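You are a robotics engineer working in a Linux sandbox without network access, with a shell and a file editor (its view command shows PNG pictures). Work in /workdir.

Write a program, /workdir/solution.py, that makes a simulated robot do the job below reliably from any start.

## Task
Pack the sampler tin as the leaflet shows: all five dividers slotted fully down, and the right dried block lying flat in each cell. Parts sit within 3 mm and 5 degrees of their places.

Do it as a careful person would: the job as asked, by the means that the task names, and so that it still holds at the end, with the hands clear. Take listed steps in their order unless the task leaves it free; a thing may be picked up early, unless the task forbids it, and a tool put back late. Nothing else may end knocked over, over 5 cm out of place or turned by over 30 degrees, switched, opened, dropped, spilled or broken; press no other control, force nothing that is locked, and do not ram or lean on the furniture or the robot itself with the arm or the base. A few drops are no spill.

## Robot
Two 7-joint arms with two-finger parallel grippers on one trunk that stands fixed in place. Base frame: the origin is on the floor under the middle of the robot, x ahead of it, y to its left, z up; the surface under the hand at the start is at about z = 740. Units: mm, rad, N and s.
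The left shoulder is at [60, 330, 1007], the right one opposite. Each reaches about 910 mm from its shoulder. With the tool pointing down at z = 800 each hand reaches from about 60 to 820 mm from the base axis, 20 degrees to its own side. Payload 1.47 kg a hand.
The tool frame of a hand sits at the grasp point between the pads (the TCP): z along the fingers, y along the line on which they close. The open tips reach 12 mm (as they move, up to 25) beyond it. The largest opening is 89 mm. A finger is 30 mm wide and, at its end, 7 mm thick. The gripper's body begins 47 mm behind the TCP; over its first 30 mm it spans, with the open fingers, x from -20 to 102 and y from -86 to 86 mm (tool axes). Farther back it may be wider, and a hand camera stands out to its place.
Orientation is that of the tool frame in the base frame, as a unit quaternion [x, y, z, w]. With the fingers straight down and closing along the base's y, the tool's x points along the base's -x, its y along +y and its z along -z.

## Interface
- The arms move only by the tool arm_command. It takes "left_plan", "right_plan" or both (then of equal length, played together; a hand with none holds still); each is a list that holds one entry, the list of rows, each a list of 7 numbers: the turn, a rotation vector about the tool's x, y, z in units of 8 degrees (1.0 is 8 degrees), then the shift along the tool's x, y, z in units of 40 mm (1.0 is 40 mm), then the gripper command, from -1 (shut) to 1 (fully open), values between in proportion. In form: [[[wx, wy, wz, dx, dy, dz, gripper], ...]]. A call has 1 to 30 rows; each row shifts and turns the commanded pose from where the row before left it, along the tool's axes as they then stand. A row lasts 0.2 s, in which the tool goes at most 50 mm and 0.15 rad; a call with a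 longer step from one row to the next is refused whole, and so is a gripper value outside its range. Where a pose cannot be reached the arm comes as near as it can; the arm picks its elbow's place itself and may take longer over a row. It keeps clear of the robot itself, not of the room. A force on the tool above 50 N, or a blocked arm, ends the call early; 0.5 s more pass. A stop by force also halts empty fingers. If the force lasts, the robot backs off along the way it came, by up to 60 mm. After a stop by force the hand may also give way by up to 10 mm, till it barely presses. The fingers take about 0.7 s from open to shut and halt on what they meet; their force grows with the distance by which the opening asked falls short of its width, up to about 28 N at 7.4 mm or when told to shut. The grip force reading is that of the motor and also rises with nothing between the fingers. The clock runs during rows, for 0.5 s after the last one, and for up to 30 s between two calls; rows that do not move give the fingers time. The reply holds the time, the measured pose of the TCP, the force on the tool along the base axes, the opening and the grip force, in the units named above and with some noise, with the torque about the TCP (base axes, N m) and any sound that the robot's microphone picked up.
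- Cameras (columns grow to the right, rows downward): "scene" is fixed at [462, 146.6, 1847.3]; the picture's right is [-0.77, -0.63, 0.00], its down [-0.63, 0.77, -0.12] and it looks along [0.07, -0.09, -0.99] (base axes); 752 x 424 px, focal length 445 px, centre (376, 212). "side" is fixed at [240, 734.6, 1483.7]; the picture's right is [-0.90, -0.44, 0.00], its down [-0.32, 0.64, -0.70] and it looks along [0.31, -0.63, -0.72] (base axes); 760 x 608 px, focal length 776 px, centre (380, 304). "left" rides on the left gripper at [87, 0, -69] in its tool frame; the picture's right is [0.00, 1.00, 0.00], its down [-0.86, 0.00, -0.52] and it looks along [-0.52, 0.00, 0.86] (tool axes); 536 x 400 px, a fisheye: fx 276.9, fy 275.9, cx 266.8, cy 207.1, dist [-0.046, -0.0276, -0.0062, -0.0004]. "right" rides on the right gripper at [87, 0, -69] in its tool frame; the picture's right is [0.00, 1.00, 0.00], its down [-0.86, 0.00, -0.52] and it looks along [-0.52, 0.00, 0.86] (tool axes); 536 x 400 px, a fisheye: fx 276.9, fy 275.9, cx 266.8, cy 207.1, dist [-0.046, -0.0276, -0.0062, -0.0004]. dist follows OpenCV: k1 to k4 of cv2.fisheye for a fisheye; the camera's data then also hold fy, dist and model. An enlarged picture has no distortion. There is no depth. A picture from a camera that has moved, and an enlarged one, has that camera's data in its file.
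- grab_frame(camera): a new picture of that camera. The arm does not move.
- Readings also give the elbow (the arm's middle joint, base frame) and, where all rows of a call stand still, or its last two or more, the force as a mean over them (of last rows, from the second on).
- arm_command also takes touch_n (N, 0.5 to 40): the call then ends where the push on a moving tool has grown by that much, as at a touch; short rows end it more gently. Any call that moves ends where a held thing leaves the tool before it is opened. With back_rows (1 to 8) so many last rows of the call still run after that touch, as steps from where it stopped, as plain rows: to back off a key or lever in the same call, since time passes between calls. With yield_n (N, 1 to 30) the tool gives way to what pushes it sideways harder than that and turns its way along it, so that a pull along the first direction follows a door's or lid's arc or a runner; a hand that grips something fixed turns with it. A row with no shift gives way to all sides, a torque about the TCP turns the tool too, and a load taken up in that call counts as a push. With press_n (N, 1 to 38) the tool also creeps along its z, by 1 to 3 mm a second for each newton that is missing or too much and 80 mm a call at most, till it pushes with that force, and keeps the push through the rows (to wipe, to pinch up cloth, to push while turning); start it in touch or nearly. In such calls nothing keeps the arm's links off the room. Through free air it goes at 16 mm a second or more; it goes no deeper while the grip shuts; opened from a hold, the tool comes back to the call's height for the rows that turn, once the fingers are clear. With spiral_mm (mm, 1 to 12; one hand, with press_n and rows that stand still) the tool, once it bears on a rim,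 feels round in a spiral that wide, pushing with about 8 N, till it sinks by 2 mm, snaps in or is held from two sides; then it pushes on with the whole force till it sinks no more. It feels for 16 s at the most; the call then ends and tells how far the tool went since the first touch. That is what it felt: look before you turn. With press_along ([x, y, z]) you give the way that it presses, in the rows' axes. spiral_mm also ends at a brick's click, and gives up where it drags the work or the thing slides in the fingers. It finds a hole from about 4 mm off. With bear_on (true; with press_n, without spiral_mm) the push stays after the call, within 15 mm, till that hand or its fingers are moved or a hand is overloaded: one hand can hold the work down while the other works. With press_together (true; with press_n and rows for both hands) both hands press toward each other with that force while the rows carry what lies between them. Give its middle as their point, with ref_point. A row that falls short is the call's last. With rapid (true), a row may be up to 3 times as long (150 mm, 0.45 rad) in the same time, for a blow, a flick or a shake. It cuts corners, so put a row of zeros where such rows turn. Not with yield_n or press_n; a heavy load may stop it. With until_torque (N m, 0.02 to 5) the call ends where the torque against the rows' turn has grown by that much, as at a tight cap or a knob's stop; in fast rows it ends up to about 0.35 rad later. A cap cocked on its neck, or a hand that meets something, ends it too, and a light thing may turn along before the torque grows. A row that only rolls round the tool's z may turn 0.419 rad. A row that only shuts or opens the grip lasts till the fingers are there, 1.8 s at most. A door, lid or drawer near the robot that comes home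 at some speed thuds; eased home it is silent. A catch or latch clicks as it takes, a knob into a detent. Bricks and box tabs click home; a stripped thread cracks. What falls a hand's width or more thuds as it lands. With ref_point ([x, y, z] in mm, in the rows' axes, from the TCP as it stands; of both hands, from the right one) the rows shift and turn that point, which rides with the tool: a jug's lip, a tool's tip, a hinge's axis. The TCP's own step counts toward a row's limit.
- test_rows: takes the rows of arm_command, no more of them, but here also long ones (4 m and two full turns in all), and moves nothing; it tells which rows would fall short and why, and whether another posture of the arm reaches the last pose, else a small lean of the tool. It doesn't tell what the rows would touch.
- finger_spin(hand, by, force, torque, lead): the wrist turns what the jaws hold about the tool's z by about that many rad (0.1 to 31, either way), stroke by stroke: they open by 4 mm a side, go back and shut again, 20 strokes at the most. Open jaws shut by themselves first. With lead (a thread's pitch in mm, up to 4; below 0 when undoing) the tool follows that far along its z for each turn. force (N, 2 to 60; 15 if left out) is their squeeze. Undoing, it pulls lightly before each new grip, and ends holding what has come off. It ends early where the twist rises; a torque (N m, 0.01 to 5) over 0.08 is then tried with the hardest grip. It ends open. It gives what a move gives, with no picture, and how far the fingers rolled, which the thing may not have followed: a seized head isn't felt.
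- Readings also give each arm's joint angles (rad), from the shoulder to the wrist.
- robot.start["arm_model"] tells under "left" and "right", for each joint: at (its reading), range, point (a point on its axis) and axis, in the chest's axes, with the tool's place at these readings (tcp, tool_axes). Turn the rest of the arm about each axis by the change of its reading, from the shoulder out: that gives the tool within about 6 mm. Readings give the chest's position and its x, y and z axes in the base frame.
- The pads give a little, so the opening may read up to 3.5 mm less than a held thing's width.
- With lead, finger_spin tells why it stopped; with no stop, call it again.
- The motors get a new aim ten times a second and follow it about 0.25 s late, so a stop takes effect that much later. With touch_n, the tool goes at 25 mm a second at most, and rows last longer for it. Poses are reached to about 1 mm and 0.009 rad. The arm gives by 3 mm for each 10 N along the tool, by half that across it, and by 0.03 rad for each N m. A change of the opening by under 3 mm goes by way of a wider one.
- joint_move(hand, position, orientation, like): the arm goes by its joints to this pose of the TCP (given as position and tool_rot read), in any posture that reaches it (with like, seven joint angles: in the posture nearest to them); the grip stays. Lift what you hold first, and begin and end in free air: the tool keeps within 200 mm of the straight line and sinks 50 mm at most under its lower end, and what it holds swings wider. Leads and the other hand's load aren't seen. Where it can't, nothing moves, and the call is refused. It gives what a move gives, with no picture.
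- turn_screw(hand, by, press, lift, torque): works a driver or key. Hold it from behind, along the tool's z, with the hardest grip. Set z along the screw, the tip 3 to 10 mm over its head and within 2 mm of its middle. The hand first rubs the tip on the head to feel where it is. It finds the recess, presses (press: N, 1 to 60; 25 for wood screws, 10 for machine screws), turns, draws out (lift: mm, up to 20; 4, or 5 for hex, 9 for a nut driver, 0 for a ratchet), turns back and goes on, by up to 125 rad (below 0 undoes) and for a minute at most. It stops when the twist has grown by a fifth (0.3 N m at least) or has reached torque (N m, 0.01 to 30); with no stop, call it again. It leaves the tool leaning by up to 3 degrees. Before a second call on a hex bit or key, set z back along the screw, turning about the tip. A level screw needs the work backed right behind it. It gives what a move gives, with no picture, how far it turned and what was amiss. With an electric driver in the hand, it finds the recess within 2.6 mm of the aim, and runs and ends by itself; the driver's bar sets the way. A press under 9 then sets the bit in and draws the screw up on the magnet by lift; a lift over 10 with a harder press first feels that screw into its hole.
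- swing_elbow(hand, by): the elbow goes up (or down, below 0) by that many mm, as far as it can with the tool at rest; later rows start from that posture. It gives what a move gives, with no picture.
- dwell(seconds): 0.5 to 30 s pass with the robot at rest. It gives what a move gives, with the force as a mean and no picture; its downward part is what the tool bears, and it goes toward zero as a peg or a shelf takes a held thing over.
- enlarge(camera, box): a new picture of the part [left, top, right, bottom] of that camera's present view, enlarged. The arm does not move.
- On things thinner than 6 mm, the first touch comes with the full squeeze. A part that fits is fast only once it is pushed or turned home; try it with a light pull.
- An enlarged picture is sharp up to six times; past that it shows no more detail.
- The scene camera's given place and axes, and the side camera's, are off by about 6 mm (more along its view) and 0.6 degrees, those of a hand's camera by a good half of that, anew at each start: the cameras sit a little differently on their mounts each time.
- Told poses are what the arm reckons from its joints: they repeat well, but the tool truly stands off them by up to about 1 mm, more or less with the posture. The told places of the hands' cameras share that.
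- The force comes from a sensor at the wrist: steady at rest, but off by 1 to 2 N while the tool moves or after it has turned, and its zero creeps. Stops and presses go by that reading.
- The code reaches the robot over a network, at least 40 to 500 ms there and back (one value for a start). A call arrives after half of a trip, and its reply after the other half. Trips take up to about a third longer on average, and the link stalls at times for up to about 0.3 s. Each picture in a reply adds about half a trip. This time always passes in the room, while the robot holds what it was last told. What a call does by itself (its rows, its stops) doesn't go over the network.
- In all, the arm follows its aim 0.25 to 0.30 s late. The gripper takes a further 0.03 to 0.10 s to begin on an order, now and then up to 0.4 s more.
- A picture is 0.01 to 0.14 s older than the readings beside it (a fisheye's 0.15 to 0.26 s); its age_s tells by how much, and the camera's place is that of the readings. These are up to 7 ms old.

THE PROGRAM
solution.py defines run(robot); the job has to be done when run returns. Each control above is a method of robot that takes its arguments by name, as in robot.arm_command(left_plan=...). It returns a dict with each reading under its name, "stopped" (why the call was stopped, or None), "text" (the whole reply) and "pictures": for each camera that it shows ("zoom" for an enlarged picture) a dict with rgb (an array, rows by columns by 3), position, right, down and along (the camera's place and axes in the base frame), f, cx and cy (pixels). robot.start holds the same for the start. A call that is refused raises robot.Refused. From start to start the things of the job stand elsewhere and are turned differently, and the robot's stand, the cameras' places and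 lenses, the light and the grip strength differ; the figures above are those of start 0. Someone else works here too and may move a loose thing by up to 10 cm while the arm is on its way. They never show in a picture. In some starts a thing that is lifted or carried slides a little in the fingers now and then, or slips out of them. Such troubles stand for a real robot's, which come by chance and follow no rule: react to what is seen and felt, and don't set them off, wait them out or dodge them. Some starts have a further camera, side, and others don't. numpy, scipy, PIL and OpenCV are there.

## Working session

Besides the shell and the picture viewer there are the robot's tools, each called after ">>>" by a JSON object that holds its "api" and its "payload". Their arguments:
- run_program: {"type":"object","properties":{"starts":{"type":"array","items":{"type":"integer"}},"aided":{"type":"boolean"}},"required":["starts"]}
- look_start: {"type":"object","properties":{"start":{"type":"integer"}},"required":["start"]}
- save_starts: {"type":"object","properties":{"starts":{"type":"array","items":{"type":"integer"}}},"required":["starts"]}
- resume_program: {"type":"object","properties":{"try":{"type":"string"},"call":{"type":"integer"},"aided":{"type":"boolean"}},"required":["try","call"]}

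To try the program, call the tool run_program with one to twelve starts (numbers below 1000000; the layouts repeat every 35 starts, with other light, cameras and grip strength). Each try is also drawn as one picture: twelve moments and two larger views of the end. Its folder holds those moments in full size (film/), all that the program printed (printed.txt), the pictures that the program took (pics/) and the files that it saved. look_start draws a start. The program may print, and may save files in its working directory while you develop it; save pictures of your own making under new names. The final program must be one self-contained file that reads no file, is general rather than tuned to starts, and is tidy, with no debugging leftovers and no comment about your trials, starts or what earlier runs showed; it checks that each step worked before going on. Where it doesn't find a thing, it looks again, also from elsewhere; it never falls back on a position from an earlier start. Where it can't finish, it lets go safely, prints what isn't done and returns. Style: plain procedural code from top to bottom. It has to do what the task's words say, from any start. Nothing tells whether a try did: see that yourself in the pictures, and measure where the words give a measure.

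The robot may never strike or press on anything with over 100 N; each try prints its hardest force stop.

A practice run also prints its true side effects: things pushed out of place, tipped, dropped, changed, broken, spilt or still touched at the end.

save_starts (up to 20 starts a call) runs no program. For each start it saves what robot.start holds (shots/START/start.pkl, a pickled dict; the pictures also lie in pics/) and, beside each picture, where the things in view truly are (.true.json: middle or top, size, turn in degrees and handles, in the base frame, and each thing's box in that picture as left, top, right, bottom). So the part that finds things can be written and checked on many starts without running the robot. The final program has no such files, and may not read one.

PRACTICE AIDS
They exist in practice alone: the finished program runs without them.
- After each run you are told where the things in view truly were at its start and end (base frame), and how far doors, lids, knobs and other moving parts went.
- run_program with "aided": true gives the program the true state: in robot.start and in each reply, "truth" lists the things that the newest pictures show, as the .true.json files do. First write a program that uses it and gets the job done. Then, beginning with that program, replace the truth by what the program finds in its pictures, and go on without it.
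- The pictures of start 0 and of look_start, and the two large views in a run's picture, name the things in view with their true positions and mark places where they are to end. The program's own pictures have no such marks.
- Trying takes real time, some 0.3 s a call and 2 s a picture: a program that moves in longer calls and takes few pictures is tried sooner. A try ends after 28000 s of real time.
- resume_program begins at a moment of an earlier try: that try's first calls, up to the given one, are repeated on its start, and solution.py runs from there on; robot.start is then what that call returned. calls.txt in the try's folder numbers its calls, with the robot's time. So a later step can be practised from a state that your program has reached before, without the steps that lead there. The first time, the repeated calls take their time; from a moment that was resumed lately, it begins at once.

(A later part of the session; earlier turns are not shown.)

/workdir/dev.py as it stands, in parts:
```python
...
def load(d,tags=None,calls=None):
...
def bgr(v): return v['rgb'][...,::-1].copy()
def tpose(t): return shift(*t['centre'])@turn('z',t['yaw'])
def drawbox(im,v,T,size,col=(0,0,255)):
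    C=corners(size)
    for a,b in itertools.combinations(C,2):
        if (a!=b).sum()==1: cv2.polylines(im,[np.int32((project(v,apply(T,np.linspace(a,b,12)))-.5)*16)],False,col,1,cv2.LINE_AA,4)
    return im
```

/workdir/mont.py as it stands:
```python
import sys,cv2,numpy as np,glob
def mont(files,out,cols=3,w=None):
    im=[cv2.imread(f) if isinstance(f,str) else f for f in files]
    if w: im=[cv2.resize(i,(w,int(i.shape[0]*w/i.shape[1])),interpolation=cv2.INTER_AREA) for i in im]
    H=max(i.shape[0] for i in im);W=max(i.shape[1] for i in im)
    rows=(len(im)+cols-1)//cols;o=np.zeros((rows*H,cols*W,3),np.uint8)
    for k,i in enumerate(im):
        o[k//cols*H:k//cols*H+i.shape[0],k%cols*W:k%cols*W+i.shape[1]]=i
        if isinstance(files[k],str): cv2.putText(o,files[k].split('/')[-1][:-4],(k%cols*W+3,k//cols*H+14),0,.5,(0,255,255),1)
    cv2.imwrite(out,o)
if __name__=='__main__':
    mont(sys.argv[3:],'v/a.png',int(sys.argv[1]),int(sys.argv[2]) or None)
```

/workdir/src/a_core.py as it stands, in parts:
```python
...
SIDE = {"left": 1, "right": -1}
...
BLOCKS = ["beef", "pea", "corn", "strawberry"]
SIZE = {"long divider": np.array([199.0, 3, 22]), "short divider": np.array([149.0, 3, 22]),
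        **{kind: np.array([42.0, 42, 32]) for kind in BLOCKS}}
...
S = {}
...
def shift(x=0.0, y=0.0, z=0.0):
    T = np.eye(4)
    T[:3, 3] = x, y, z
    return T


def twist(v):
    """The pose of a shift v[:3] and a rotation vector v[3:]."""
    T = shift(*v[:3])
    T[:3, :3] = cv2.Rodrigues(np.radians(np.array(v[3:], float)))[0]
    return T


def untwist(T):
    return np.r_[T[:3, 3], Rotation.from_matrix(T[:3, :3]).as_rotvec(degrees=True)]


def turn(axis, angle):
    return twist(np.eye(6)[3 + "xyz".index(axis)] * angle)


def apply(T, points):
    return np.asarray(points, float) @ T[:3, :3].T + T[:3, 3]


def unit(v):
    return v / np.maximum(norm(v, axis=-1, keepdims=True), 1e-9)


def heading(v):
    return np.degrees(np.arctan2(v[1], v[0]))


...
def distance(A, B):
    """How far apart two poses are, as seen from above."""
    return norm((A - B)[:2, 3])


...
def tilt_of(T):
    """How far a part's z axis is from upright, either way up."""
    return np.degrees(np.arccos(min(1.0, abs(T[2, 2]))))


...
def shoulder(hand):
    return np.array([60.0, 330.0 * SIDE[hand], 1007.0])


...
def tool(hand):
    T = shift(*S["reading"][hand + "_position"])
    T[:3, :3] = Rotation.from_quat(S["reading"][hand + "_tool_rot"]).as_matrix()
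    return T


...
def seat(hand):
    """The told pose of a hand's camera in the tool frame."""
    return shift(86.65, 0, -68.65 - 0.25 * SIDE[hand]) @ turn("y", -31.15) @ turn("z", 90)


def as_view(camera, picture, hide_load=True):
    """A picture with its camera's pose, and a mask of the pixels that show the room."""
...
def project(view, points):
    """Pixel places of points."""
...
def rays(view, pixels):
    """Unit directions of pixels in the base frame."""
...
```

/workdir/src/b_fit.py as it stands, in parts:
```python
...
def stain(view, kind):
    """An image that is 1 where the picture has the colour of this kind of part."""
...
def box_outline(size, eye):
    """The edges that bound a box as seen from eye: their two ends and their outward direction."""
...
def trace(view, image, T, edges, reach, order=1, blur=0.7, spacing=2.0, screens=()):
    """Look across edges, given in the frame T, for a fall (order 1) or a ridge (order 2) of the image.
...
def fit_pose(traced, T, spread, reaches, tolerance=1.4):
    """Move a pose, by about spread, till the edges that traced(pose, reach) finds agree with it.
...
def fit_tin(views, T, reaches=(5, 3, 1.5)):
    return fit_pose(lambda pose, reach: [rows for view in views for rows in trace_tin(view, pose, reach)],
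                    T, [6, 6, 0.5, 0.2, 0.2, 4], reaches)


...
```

```bash
cd /workdir && rm -rf runs/*/pics && python - <<'E'
from dev import *
V=load('runs/011_start48',None,range(160,168))
ims=[]
for v in V:
    print(v['call'],v['tag'],v['pose'][:3,3])
    ims.append(cv2.resize(bgr(v)[30:330,70:470],None,fx=1.7,fy=1.7));ims.append(cv2.resize(np.uint8(np.dstack([stain(v,'long divider')*255]*3))[30:330,70:470],None,fx=1.7,fy=1.7))
mont(ims,'v/a.png',2)
L=pickle.load(open('runs/011_start48/log.pkl','rb'))
for i in list(range(167,180))+list(range(218,226)):
    n,k,r,t=L[i]
    if 'right_elbow' in r: S['reading']=r;print(i+1,n,t,r['right_position'],tool('right')[:3,2],r['right_elbow'],r['right_joint angles'])
print(L[221][2]['text'][:600])
E
```

```text
164 inspect [573.61 169.95 940.36]
167 inspect [712.61 173.96 940.  ]
168 arm_command pick_up [391.0, -339.3, 990.2] [-0. -0. -1.] [-32.1, -327.0, 1290.1] [-0.028, -0.49, 0.0, 2.436, -0.002, 1.197, -0.026]
169 joint_move pick_up [391.0, -339.3, 990.2] [-0. -0. -1.] [-32.1, -327.0, 1290.1] [-0.028, -0.49, 0.0, 2.436, -0.002, 1.197, -0.026]
170 arm_command pick_up [608.3, 204.9, 804.0] [ 0.79 -0.01 -0.62] [254.0, -134.0, 1118.9] [0.738, 1.016, 0.281, 1.23, -1.487, 0.846, 0.318]
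171 dwell pick_up [607.6, 205.2, 803.2] [ 0.79 -0.01 -0.62] [254.0, -134.0, 1118.9] [0.738, 1.016, 0.281, 1.232, -1.487, 0.845, 0.319]
172 arm_command pick_up [607.2, 205.6, 801.8] [ 0.79 -0.02 -0.61] [253.1, -132.9, 1118.0] [0.744, 1.019, 0.278, 1.23, -1.494, 0.848, 0.325]
173 dwell pick_up [607.7, 205.1, 801.0] [ 0.79 -0.01 -0.61] [254.0, -132.8, 1117.0] [0.744, 1.021, 0.278, 1.227, -1.492, 0.848, 0.321]
174 arm_command pick_up [607.3, 205.0, 800.6] [ 0.78 -0.01 -0.62] [254.1, -134.1, 1116.9] [0.738, 1.019, 0.281, 1.23, -1.485, 0.843, 0.316]
175 dwell pick_up [607.2, 205.0, 800.3] [ 0.78 -0.01 -0.62] [254.1, -134.1, 1116.9] [0.738, 1.019, 0.281, 1.23, -1.485, 0.843, 0.316]
176 arm_command pick_up [607.9, 204.4, 800.4] [ 0.78 -0.01 -0.62] [255.0, -134.0, 1118.1] [0.737, 1.019, 0.281, 1.232, -1.487, 0.841, 0.316]
177 dwell pick_up [607.8, 204.4, 800.6] [ 0.78 -0.01 -0.62] [255.0, -134.0, 1118.1] [0.737, 1.019, 0.281, 1.232, -1.487, 0.841, 0.316]
179 arm_command pick_up [616.2, 204.7, 797.5] [ 0.78 -0.01 -0.62] [258.0, -133.0, 1109.9] [0.731, 1.045, 0.278, 1.196, -1.482, 0.831, 0.298]
180 arm_command let_go [617.8, 204.3, 799.7] [ 0.79 -0.01 -0.62] [258.1, -133.0, 1110.9] [0.733, 1.042, 0.274, 1.196, -1.487, 0.831, 0.305]
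220 arm_command pick_up [390.7, -339.1, 990.0] [-0. -0. -1.] [-31.9, -325.0, 1289.9] [-0.045, -0.492, 0.017, 2.436, 0.005, 1.197, -0.031]
221 joint_move pick_up [390.7, -339.0, 990.0] [-0. -0. -1.] [-31.9, -325.0, 1289.9] [-0.045, -0.492, 0.017, 2.436, 0.005, 1.197, -0.031]
222 arm_command pick_up [391.1, -335.7, 983.4] [-0.   -0.03 -1.  ] [-23.2, -416.1, 1279.9] [0.588, -0.562, -0.499, 2.442, -0.302, 1.223, 0.248]
223 arm_command survey [441.3, -374.5, 986.1] [ 0.34 -0.04 -0.94] [-54.2, -415.0, 1269.1] [0.456, -0.644, -0.522, 2.595, -0.466, 0.812, 0.356]
224 dwell survey [441.4, -374.4, 986.1] [ 0.34 -0.04 -0.94] [-54.2, -415.0, 1269.1] [0.456, -0.644, -0.522, 2.595, -0.466, 0.812, 0.356]
226 arm_command survey [611.2, -308.0, 985.7] [ 0.34  0.01 -0.94] [120.1, -320.9, 1298.0] [0.721, 0.037, -0.686, 2.075, 0.033, 0.686, -0.026]
t: 326.4
left_position: [390.7, 338.6, 990.0]
left_tool_rot: [1.0, 0.0, -0.002, 0.001]
left_contact_force: [0.4, 0.4, 0.2]
left_moment: [-0.04, 0.08, 0.01]
left_finger_gap: 88.9
left_finger_force: 0.1
left_joint angles: [-0.072, -0.489, 0.038, 2.435, 0.021, 1.201, -0.045]
left_elbow: [-31.0, 320.9, 1289.9]
right_position: [391.1, -335.7, 983.4]
right_tool_rot: [1.0, 0.008, -0.001, 0.013]
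right_contact_force: [-0.6, -0.6, 0.8]
right_moment: [0.08, -0.08, 0.0]
right_finger_gap: 39.8
right_finger_force: 0.0
right_joint angles: [0.588, -0.562, -0.499, 2.442, -0.302, 1.223, 0.248]
right_elbow: [-23
```

View /workdir/v/a.png

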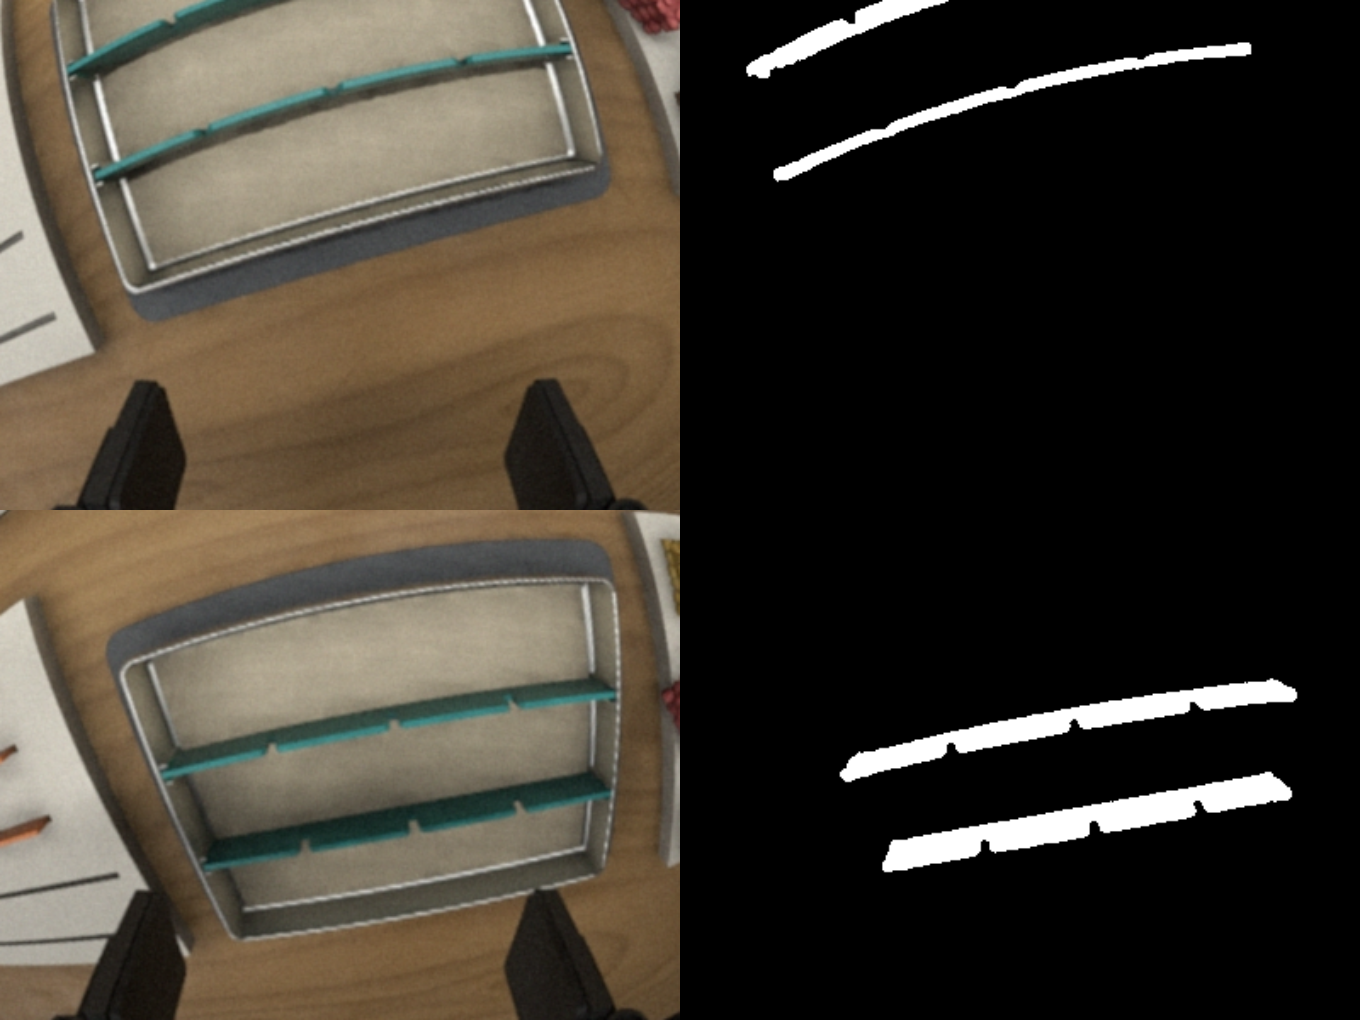

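```bash
cd /workdir && cat > t3.py <<'E'
from dev import *
def swing(r,h):
    S['reading']=r;T=tool(h);q=r[h+'_joint angles']
    e=np.array(r[h+'_elbow'])-shoulder(h);w=unit(T[:3,3]-247*T[:3,2]-shoulder(h))
    return e@unit(np.cross([0,0,1],w))*SIDE[h]
for d in sys.argv[1:]:
    L=pickle.load(open(d+'/log.pkl','rb'));last=None;out={h:[] for h in SIDE}
    for i,(n,k,r,t) in enumerate(L):
        if 'left_elbow' not in r: continue
        for h in SIDE:
            if last is not None and (h+'_plan' in k or k.get('hand')==h):
                a,b=swing(last,h),swing(r,h);T=tool(h)
                out[h].append((round(r[h+'_elbow'][1]*SIDE[h]),i+1,n[:3],t,len(k.get(h+'_plan',[[]])[0]),round(r['t']-last['t'],1),round(a),round(b),T[:3,3].round().tolist(),round(heading(T[:3,0])),round(tilt_of(T))))
        last=r
    for h in SIDE:
        print(d,h)
        for o in sorted(out[h],reverse=True)[:2]: print('   far',o)
        for o in sorted(out[h],key=lambda o:o[6]-o[7])[:3]: print('   swing',o)
E
python t3.py runs/011*
```

```text
runs/011_start1 left
   far (380, 237, 'arm', 'pick_up', 1, 1.0, 33, 33, [731.0, 351.0, 782.0], -84, 5)
   far (380, 236, 'arm', 'pick_up', 1, 1.0, 33, 33, [731.0, 351.0, 782.0], -84, 5)
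   swing (275, 276, 'arm', 'put_in', 24, 5.4, -19, 40, [609.0, 60.0, 865.0], -92, 0)
   swing (236, 101, 'arm', 'put_in', 13, 3.4, -22, 16, [657.0, 33.0, 865.0], -2, 1)
   swing (257, 69, 'arm', 'put_in', 13, 3.2, -16, 17, [660.0, 83.0, 864.0], -1, 0)
runs/011_start1 right
   far (414, 559, 'arm', 'pick_up', 1, 0.8, 7, 7, [629.0, -411.0, 811.0], 3, 31)
   far (414, 557, 'arm', 'pick_up', 8, 3.8, 0, 7, [627.0, -411.0, 812.0], 3, 31)
   swing (217, 758, 'arm', 'put_in', 23, 5.3, -33, 34, [583.0, 60.0, 866.0], 88, 0)
   swing (159, 619, 'arm', 'put_in', 13, 4.1, -41, 0, [676.0, 106.0, 867.0], -2, 20)
   swing (332, 950, 'arm', 'pick_up', 13, 4.9, -3, 28, [686.0, -195.0, 829.0], 89, 15)
runs/011_start11 left
   far (341, 163, 'arm', 'inspect', 3, 2.5, 6, 24, [669.0, 293.0, 878.0], -4, 0)
   far (338, 124, 'arm', 'inspect', 3, 1.6, -2, 17, [623.0, 302.0, 870.0], -3, 1)
   swing (277, 102, 'arm', 'put_in', 24, 5.5, -2, 63, [614.0, 24.0, 864.0], -100, 1)
   swing (281, 69, 'arm', 'put_in', 24, 5.5, -2, 52, [564.0, 33.0, 866.0], -101, 0)
   swing (264, 140, 'arm', 'put_in', 13, 3.3, -6, 37, [590.0, 33.0, 866.0], -11, 0)
runs/011_start11 right
   far (378, 420, 'arm', 'inspect', 2, 1.6, 13, 53, [435.0, -378.0, 871.0], -8, 12)
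   far (354, 377, 'arm', 'inspect', 2, 1.7, 7, 22, [436.0, -196.0, 871.0], 19, 12)
   swing (204, 580, 'arm', 'put_in', 22, 5.2, -94, -19, [535.0, 17.0, 865.0], 79, 1)
   swing (190, 533, 'arm', 'put_in', 22, 5.1, -89, -21, [634.0, -1.0, 865.0], 79, 1)
   swing (326, 881, 'joi', 'nudge', 0, 2.6, -66, -1, [389.0, -340.0, 990.0], 0, 0)
runs/011_start18 left
   far (380, 201, 'arm', 'pick_up', 1, 1.0, 20, 19, [711.0, 408.0, 780.0], -64, 0)
   far (380, 200, 'arm', 'pick_up', 1, 1.0, 19, 20, [711.0, 408.0, 781.0], -64, 0)
   swing (335, 447, 'arm', 'pick_up', 14, 6.9, 24, 98, [576.0, -41.0, 811.0], -95, 38)
   swing (266, 476, 'arm', 'pick_up', 9, 4.0, -42, 16, [351.0, -0.0, 812.0], -91, 0)
   swing (302, 220, 'arm', 'inspect', 3, 1.3, -25, 26, [520.0, 111.0, 876.0], -25, 0)
runs/011_start18 right
   far (342, 562, 'arm', 'inspect', 2, 1.4, 7, 3, [664.0, -362.0, 870.0], -3, 12)
   far (339, 323, 'arm', 'inspect', 2, 1.4, 1, 9, [454.0, -338.0, 872.0], -2, 12)
   swing (190, 534, 'arm', 'put_in', 23, 5.2, -22, 33, [605.0, 121.0, 864.0], 85, 5)
   swing (284, 739, 'arm', 'pick_up', 12, 4.8, 2, 28, [701.0, -118.0, 831.0], 91, 5)
   swing (299, 33, 'arm', 'survey', 4, 2.3, -13, 10, [597.0, -84.0, 988.0], 25, 20)
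runs/011_start41 left
   far (355, 189, 'arm', 'inspect', 3, 1.6, 10, 21, [708.0, 342.0, 876.0], 1, 0)
   far (349, 154, 'arm', 'inspect', 3, 1.7, 3, 14, [664.0, 345.0, 876.0], 1, 0)
   swing (311, 218, 'arm', 'inspect', 3, 1.8, -34, 39, [526.0, 108.0, 877.0], -26, 0)
   swing (296, 133, 'arm', 'put_in', 24, 5.6, -16, 52, [584.0, 73.0, 866.0], -98, 0)
   swing (290, 168, 'arm', 'put_in', 24, 5.5, -11, 56, [634.0, 66.0, 868.0], -98, 0)
runs/011_start41 right
   far (382, 628, 'arm', 'pick_up', 1, 1.2, 50, 50, [663.0, -337.0, 803.0], 92, 0)
   far (382, 627, 'arm', 'pick_up', 1, 1.1, 50, 50, [663.0, -337.0, 803.0], 92, 0)
   swing (373, 576, 'arm', 'pick_up', 15, 6.6, 11, 66, [657.0, -265.0, 827.0], 99, 0)
   swing (274, 540, 'arm', 'put_in', 11, 3.0, 26, 76, [550.0, 26.0, 865.0], 82, 0)
   swing (380, 621, 'arm', 'pick_up', 15, 6.6, 5, 48, [663.0, -335.0, 828.0], 92, 0)
runs/011_start48 left
   far (428, 923, 'arm', 'let_go', 1, 1.0, 115, 115, [647.0, 201.0, 810.0], -88, 20)
   far (428, 922, 'arm', 'put_in', 8, 2.3, 112, 115, [647.0, 200.0, 810.0], -88, 20)
   swing (297, 982, 'arm', 'inspect', 5, 3.4, -22, 83, [606.0, -24.0, 862.0], -33, 20)
   swing (426, 917, 'arm', 'put_in', 16, 3.9, 20, 111, [647.0, 202.0, 865.0], -88, 20)
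   swing (270, 894, 'arm', 'inspect', 8, 4.6, -12, 59, [680.0, -16.0, 862.0], -29, 20)
runs/011_start48 right
   far (432, 229, 'arm', 'survey', 6, 2.0, -6, 65, [414.0, -190.0, 984.0], 21, 20)
   far (416, 222, 'arm', 'pick_up', 20, 3.0, -3, 86, [391.0, -336.0, 983.0], 1, 1)
   swing (416, 222, 'arm', 'pick_up', 20, 3.0, -3, 86, [391.0, -336.0, 983.0], 1, 1)
   swing (432, 229, 'arm', 'survey', 6, 2.0, -6, 65, [414.0, -190.0, 984.0], 21, 20)
   swing (348, 708, 'arm', 'pick_up', 14, 5.6, 19, 80, [646.0, -160.0, 826.0], 102, 0)
```

```bash
cd /workdir && cat > t4.py <<'E'
from dev import *
rim = np.array([[[100.8, -70, 12.6], [100.8, 70, 12.6], [1, 0, 0]], [[-95, 76, 12.6], [95, 76, 12.6], [0, 1, 0]]]);rim=np.r_[rim, rim * [-1, -1, 1]]
def sides(views,T):
    blocks = [(T @ place, SIZE[kind] + 3) for kind, place in S["packed"] if kind in BLOCKS];o=[]
    for e in rim:
        f=np.vstack([trace(v,v["rgb"][..., 2] / np.float32(30),T,[e],1.5,order=2,screens=blocks) for v in views])
        o.append((np.sum((f[:,7]>.5)&(abs(f[:,6])<1)),len(f)))
    return np.array(o)
good=[];bad=[];rng=np.random.default_rng(0)
for d in sys.argv[1:]:
  L=pickle.load(open(d+'/log.pkl','rb'));V=load(d,('put_in','measure_tin'))
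  for v in V:
    S.update(L[v['call']-1][2]['state']);S['reading']=L[v['call']-2][2]
    if S['held']: v={**v,**as_view(v['camera'],{k:v[k] for k in v if k not in('pose','clear')})}
    tr=[t for t in v['truth'] if 'tin' in t['name']]
    if not tr: continue
    tin=tpose(tr[0]);tin=tin if tin[:3,0]@S['tin'][:3,0]>0 else tin@turn('z',180)
    s,T=fit_tin([v],tin);o=sides([v],T);m=((o[:,0]+5)/(o[:,1]+5)).min();good.append((s,m,distance(T,tin)))
    if s<.75 or m<.55 or distance(T,tin)>1.6: print(d,v['call'],len(S['packed']),round(s,2),o.tolist(),(T-tin)[:2,3])
    for k in range(4):
        e=np.zeros(6);e[k%2]=rng.uniform(7,55)*rng.choice([-1,1]);s,T=fit_tin([v],tin@twist(e));o=sides([v],T)
        if distance(T,tin)>3: bad.append((s,((o[:,0]+5)/(o[:,1]+5)).min()))
print(np.percentile(good,[0,2,10,50,100],axis=0).T);print(np.percentile(bad,[50,90,98,100],axis=0).T)
print([b for b in np.round(bad,2).tolist() if b[0]>.55 and b[1]>.35])
E
python t4.py runs/011*
```

```text
runs/011_start1 991 16 0.74 [[25, 25], [7, 7], [4, 4], [27, 27]] [-0.1   0.34]
runs/011_start11 51 0 1.0 [[70, 70], [95, 95], [70, 70], [95, 95]] [1.46 2.31]
runs/011_start11 71 0 1.0 [[30, 30], [95, 95], [61, 61], [95, 95]] [0.99 1.35]
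runs/011_start11 142 2 0.97 [[70, 70], [62, 62], [70, 70], [95, 95]] [1.46 2.4 ]
runs/011_start11 210 3 0.94 [[70, 70], [95, 95], [70, 70], [95, 95]] [1.2 2. ]
runs/011_start11 228 3 0.98 [[70, 70], [62, 62], [70, 70], [95, 95]] [1.53 2.74]
runs/011_start11 261 4 0.97 [[70, 70], [62, 62], [70, 70], [95, 95]] [1.3  1.75]
runs/011_start11 435 8 0.74 [[50, 50], [0, 0], [10, 10], [95, 95]] [ 0.16 -0.92]
runs/011_start11 582 11 0.88 [[60, 70], [59, 60], [2, 2], [50, 50]] [ 1.03 -1.26]
runs/011_start11 858 16 0.78 [[70, 70], [1, 1], [0, 2], [6, 37]] [-0.2  -0.21]
runs/011_start18 705 12 0.75 [[0, 0], [25, 25], [6, 14], [37, 37]] [-0.63 -0.38]
runs/011_start18 846 15 0.75 [[0, 0], [66, 66], [0, 1], [14, 14]] [-0.63 -0.3 ]
runs/011_start18 891 16 0.9 [[70, 70], [0, 0], [2, 2], [12, 28]] [1.17 0.35]
runs/011_start41 495 9 0.89 [[18, 18], [95, 95], [47, 51], [31, 37]] [-0.12  1.86]
runs/011_start41 589 11 0.97 [[36, 43], [95, 95], [47, 47], [0, 0]] [-0.27  2.02]
runs/011_start41 820 16 0.88 [[70, 70], [0, 0], [2, 2], [10, 27]] [0.97 1.67]
runs/011_start48 484 6 0.98 [[0, 0], [69, 69], [59, 70], [76, 76]] [ 0.02 -2.01]
runs/011_start48 576 8 0.81 [[50, 50], [31, 31], [7, 10], [95, 95]] [ 0.85 -1.37]
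runs/011_start48 625 9 0.75 [[50, 50], [35, 35], [49, 49], [76, 76]] [0.75 0.71]
runs/011_start48 823 12 0.68 [[0, 0], [25, 25], [0, 12], [34, 34]] [ 0.4 -1.2]
runs/011_start48 919 14 0.77 [[0, 0], [26, 26], [2, 23], [52, 52]] [ 0.11 -0.82]
runs/011_start48 1007 16 0.9 [[0, 8], [2, 2], [0, 0], [95, 95]] [ 0.63 -1.23]
[[0.68 0.74 0.78 0.93 1.  ]
 [0.25 0.3  0.8  1.   1.  ]
 [0.16 0.24 0.42 0.85 3.13]]
[[0.41 0.64 0.75 0.88]
 [0.08 0.24 0.66 0.91]]
[[0.65, 0.67], [0.64, 0.38], [0.68, 0.47], [0.63, 0.56], [0.62, 0.71], [0.57, 0.68], [0.56, 0.6], [0.83, 0.55], [0.57, 0.36], [0.62, 0.56]]
```

```bash
cd /workdir && cat > t5.py <<'E'
from dev import *
for d in sys.argv[1:]:
  L=pickle.load(open(d+'/log.pkl','rb'));V=load(d,('put_in','measure_tin','survey'));D={h:[] for h in SIDE}
  for v in V:
    S.update(L[v['call']-1][2]['state']);S['reading']=L[v['call']-2][2]
    if S['held']: v={**v,**as_view(v['camera'],{k:v[k] for k in v if k not in('pose','clear')})}
    tr=[t for t in v['truth'] if 'tin' in t['name']]
    if not tr: continue
    tin=tpose(tr[0]);tin=tin if tin[:3,0]@S['tin'][:3,0]>0 else tin@turn('z',180)
    if distance(tin,v['pose'])>200: continue
    s,T=fit_tin([v],tin)
    if s>.8: D[v['camera']].append((v,project(v,T[:3,3]),tin[:3,3]))
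  for h in SIDE:
    pivot=inv(seat(h)@S['mount'][h])
    def res(w):
        fix=pivot@twist([0,0,0,*w])@inv(pivot);o=[]
        for v,px,c in D[h]:
            P=v['pose']@fix;r=rays({**v,'pose':P},px);o.append((P[:3,3]+r*(c[2]-P[2,3])/r[2]-c)[:2])
        return np.r_[np.ravel(o),w*[.3,.3,10]]
    w=least_squares(res,np.zeros(3),diff_step=None).x
    print(d,h,len(D[h]),'rms',res(np.zeros(3))[:-3].std().round(2),np.sqrt(np.mean(res(np.zeros(3))[:-3]**2)).round(2),'->',np.sqrt(np.mean(res(w)[:-3]**2)).round(2),w,untwist(S['mount'][h]))
E
python t5.py runs/011* runs/010*
```

```text
runs/011_start1 left 17 rms 0.34 0.43 -> 0.37 [-0.06 -0.06 -0.04] [-0.35  0.05 -1.34  0.02 -0.02 -0.08]
runs/011_start1 right 15 rms 0.59 0.62 -> 0.48 [-0.05  0.18  0.02] [-1.54  4.12  7.7   0.01  0.02  0.13]
runs/011_start11 left 11 rms 0.68 1.97 -> 0.73 [-0.77 -0.1  -0.01] [ 2.82 -3.21  1.4   0.06  0.21  0.36]
runs/011_start11 right 11 rms 1.05 1.18 -> 0.57 [0.28 0.39 0.05] [-3.13  0.32 -2.77  0.06 -0.09 -0.06]
runs/011_start18 left 12 rms 0.48 0.5 -> 0.36 [ 0.07  0.16 -0.02] [-1.69  2.24  5.08  0.03 -0.05 -0.06]
runs/011_start18 right 9 rms 0.63 0.7 -> 0.43 [ 0.11 -0.23  0.02] [ 0.01 -0.1  -3.01 -0.02 -0.09 -0.27]
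runs/011_start41 left 9 rms 0.53 0.54 -> 0.49 [0.09 0.07 0.  ] [-2.34  1.59 -4.25 -0.02 -0.04 -0.  ]
runs/011_start41 right 12 rms 0.83 1.01 -> 0.72 [-0.37 -0.2  -0.02] [ 1.16  0.44  1.2  -0.    0.03 -0.05]
runs/011_start48 left 32 rms 0.7 0.76 -> 0.51 [ 0.17 -0.16  0.01] [-3.18  0.71  0.2   0.03 -0.03  0.06]
runs/011_start48 right 4 rms 1.24 1.25 -> 0.54 [ 0.36 -0.11 -0.  ] [-0.38  0.56  4.62  0.04 -0.02 -0.01]
runs/010_start1 left 11 rms 0.38 0.68 -> 0.58 [-0.15 -0.08 -0.02] [-0.36  0.05 -1.33  0.02 -0.03 -0.09]
runs/010_start1 right 10 rms 0.66 0.66 -> 0.48 [-0.16  0.22  0.01] [-1.53  4.12  7.7   0.01  0.02  0.13]
runs/010_start14 left 14 rms 0.51 1.04 -> 0.55 [-0.3  -0.31 -0.04] [ 1.27 -2.37 -0.97  0.05  0.09  0.15]
runs/010_start14 right 7 rms 0.52 0.87 -> 0.45 [-0.17 -0.35 -0.03] [ 1.61 -1.01 -1.4   0.01 -0.   -0.19]
```

```bash
cd /workdir && cat > t6.py <<'E'
from dev import *
ims=[];R={}
for d in sys.argv[1:]:
  L=pickle.load(open(d+'/log.pkl','rb'));S['held']={};V=load(d,('put_in',))
  for v in V:
    st=L[v['call']-1][2]['state'];h=v['camera'];kind,ld=st['held'][h]
    P=v['tool']@ld
    tr=[t for t in v['truth'] if kind in t['name'] and norm(t['centre']-P[:3,3])<20]
    F=v['tool']@shift(*ld[:3,3]);rel=inv(F)@P
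    def traced(T,reach):
        Q=T@rel;edges=box_outline(SIZE[kind]-(kind in BLOCKS)*np.array([1.7,1.7,3]),apply(inv(Q),v['pose'][:3,3]))
        return [trace(v,stain(v,kind),Q,edges,reach)]
    s,G=fit_pose(traced,F,[4,.5,4,.5,4,.5],(7,4,3),2.4 if kind in BLOCKS else 1.2)
    e=untwist(inv(F)@G)
    if tr:
        t=apply(inv(F),tr[0]['centre']);R.setdefault(kind,[]).append(np.r_[e[:3]-t,e[4]])
        if norm(t[[0,2]])>2: print(d,v['call'],kind,round(s,2),'true',t,tr[0]['tilt'],'fit',e[[0,2,4]])
    if d==sys.argv[1]: ims.append(drawbox(bgr(v),v,G@rel,SIZE[kind],(0,255,0)))
for k,e in R.items(): print(k,len(e),np.mean(e,0),np.std(e,0))
mont([ims[i] for i in (0,2,5,10,12,16)],'v/a.png',3)
E
python t6.py runs/011* runs/010*
```

```text
runs/011_start1 243 short divider 0.95 true [ 0.21 -0.01 -2.46] 4 fit [-1.34 -0.77  1.21]
runs/011_start1 317 beef 0.93 true [-1.05  0.07  4.52] 0 fit [-1.14  4.52  0.31]
runs/011_start11 142 short divider 1.0 true [-1.45  0.62 -3.09] 0 fit [-2.35  0.45 -0.48]
runs/011_start11 228 short divider 1.0 true [-1.06  1.02 -2.35] 0 fit [-2.38  0.23 -0.38]
runs/011_start11 261 short divider 1.0 true [-0.85  0.88 -2.46] 1 fit [-1.8   0.19 -0.19]
runs/011_start11 392 beef 0.97 true [ 1.97  0.17 -0.36] 1 fit [0.07 0.72 0.06]
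runs/011_start11 435 beef 0.94 true [1.09 0.01 5.22] 1 fit [0.36 5.76 1.42]
runs/011_start18 141 short divider 1.0 true [-0.58  0.22 -2.23] 0 fit [-2.04 -0.43  0.11]
runs/011_start41 683 corn 0.93 true [0.08 0.33 4.03] 1 fit [ 1.57  2.16 -0.03]
runs/011_start48 326 short divider 1.0 true [ 0.   -0.23 -2.47] 0 fit [-1.29 -1.26 -0.47]
runs/011_start48 362 short divider 1.0 true [ 0.46 -0.52 -2.68] 0 fit [-0.15 -1.02 -0.51]
runs/011_start48 527 beef 0.96 true [-1.2   0.4   2.11] 1 fit [-0.1   2.02  0.24]
runs/011_start48 823 corn 0.97 true [ 0.26 -0.32  7.14] 1 fit [1.9  5.06 1.18]
runs/011_start48 1007 strawberry 0.9 true [-0.32 -0.19  5.46] 2 fit [-1.05  6.16  0.67]
long divider 14 [-0.37 -0.04 -0.34  0.52] [0.7  0.31 1.19 0.55]
short divider 21 [-1.42 -0.27  1.54  0.03] [0.44 0.58 0.81 0.42]
beef 28 [-0.84  0.    1.47  0.32] [0.85 0.39 0.79 0.37]
corn 27 [ 1.1   0.06 -0.8   0.37] [0.66 0.4  0.58 0.34]
strawberry 12 [-1.41  0.05  2.03  0.43] [0.84 0.36 0.61 0.22]
```

View /workdir/v/a.png

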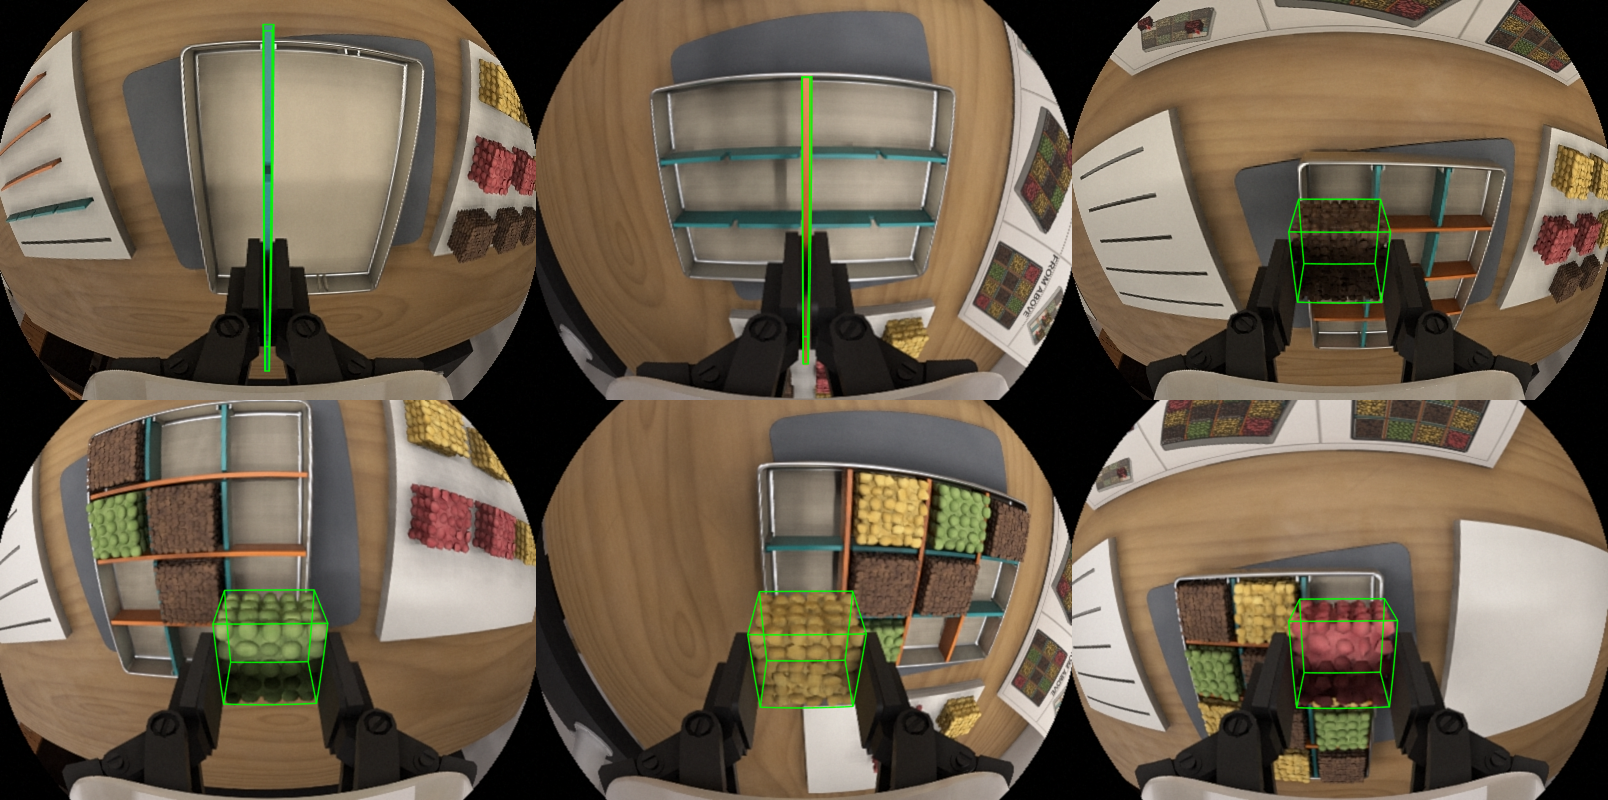

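```bash
cd /workdir && ls shots | tr '\n' ' '; ls shots/0 shots/0/pics; python - <<'E'
import json,glob,numpy as np
for s in range(20):
    f=glob.glob(f'shots/{s}/pics/*scene*.true.json')
    if not f: continue
    t=json.load(open(f[0]));t=t if isinstance(t,list) else t.get('things',t)
    o=[]
    for x in t:
        if 'block' in x['name'] or 'divider' in x['name'] and 'rack' not in x['name']: continue
        c=x.get('centre') or x.get('middle');o.append('%s(%d,%d,%d°)'%(x['name'][-7:],c[0],c[1],x['yaw'])+(str([int(a) for a in x['size']]) if s==0 else ''))
    print(s,*o)
E
```

```text
0 1 10 11 12 13 14 15 16 17 18 19 2 3 4 5 6 7 8 9 shots/0:
pics
start.pkl

shots/0/pics:
000_left.json
000_left.png
000_left.true.json
000_right.json
000_right.png
000_right.true.json
000_scene.json
000_scene.png
000_scene.true.json
000_side.json
000_side.png
000_side.true.json
0 ler tin(629,153,13°)[206, 156, 26]
1 ler tin(657,58,179°)
2 ler tin(605,-22,-88°)
3 ler tin(604,82,-66°)
4 ler tin(645,12,91°)
5 ler tin(607,33,-17°)
6 ler tin(584,71,172°)
7 ler tin(539,103,-103°)
8 ler tin(656,-10,177°)
9 ler tin(668,55,172°)
10 ler tin(609,90,-19°)
11 ler tin(587,26,-100°)
12 ler tin(672,83,-24°)
13 ler tin(616,165,-90°)
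14 ler tin(616,110,-2°)
15 ler tin(652,146,173°)
16 ler tin(646,-36,-122°)
17 ler tin(661,19,-22°)
18 ler tin(579,76,-5°)
19 ler tin(695,59,-170°)
```

```bash
cd /workdir && cat > t7.py <<'E'
from dev import *
ims=[]
for d in sys.argv[1:]:
  for v in load(d,('calibrate',)):
    im=bgr(v);cv2.rectangle(im,(190,200),(340,330),(0,255,0),1);ims.append(im)
mont(ims,'v/a.png',5,320)
E
python t7.py runs/011*
```

```text
(no output)
```

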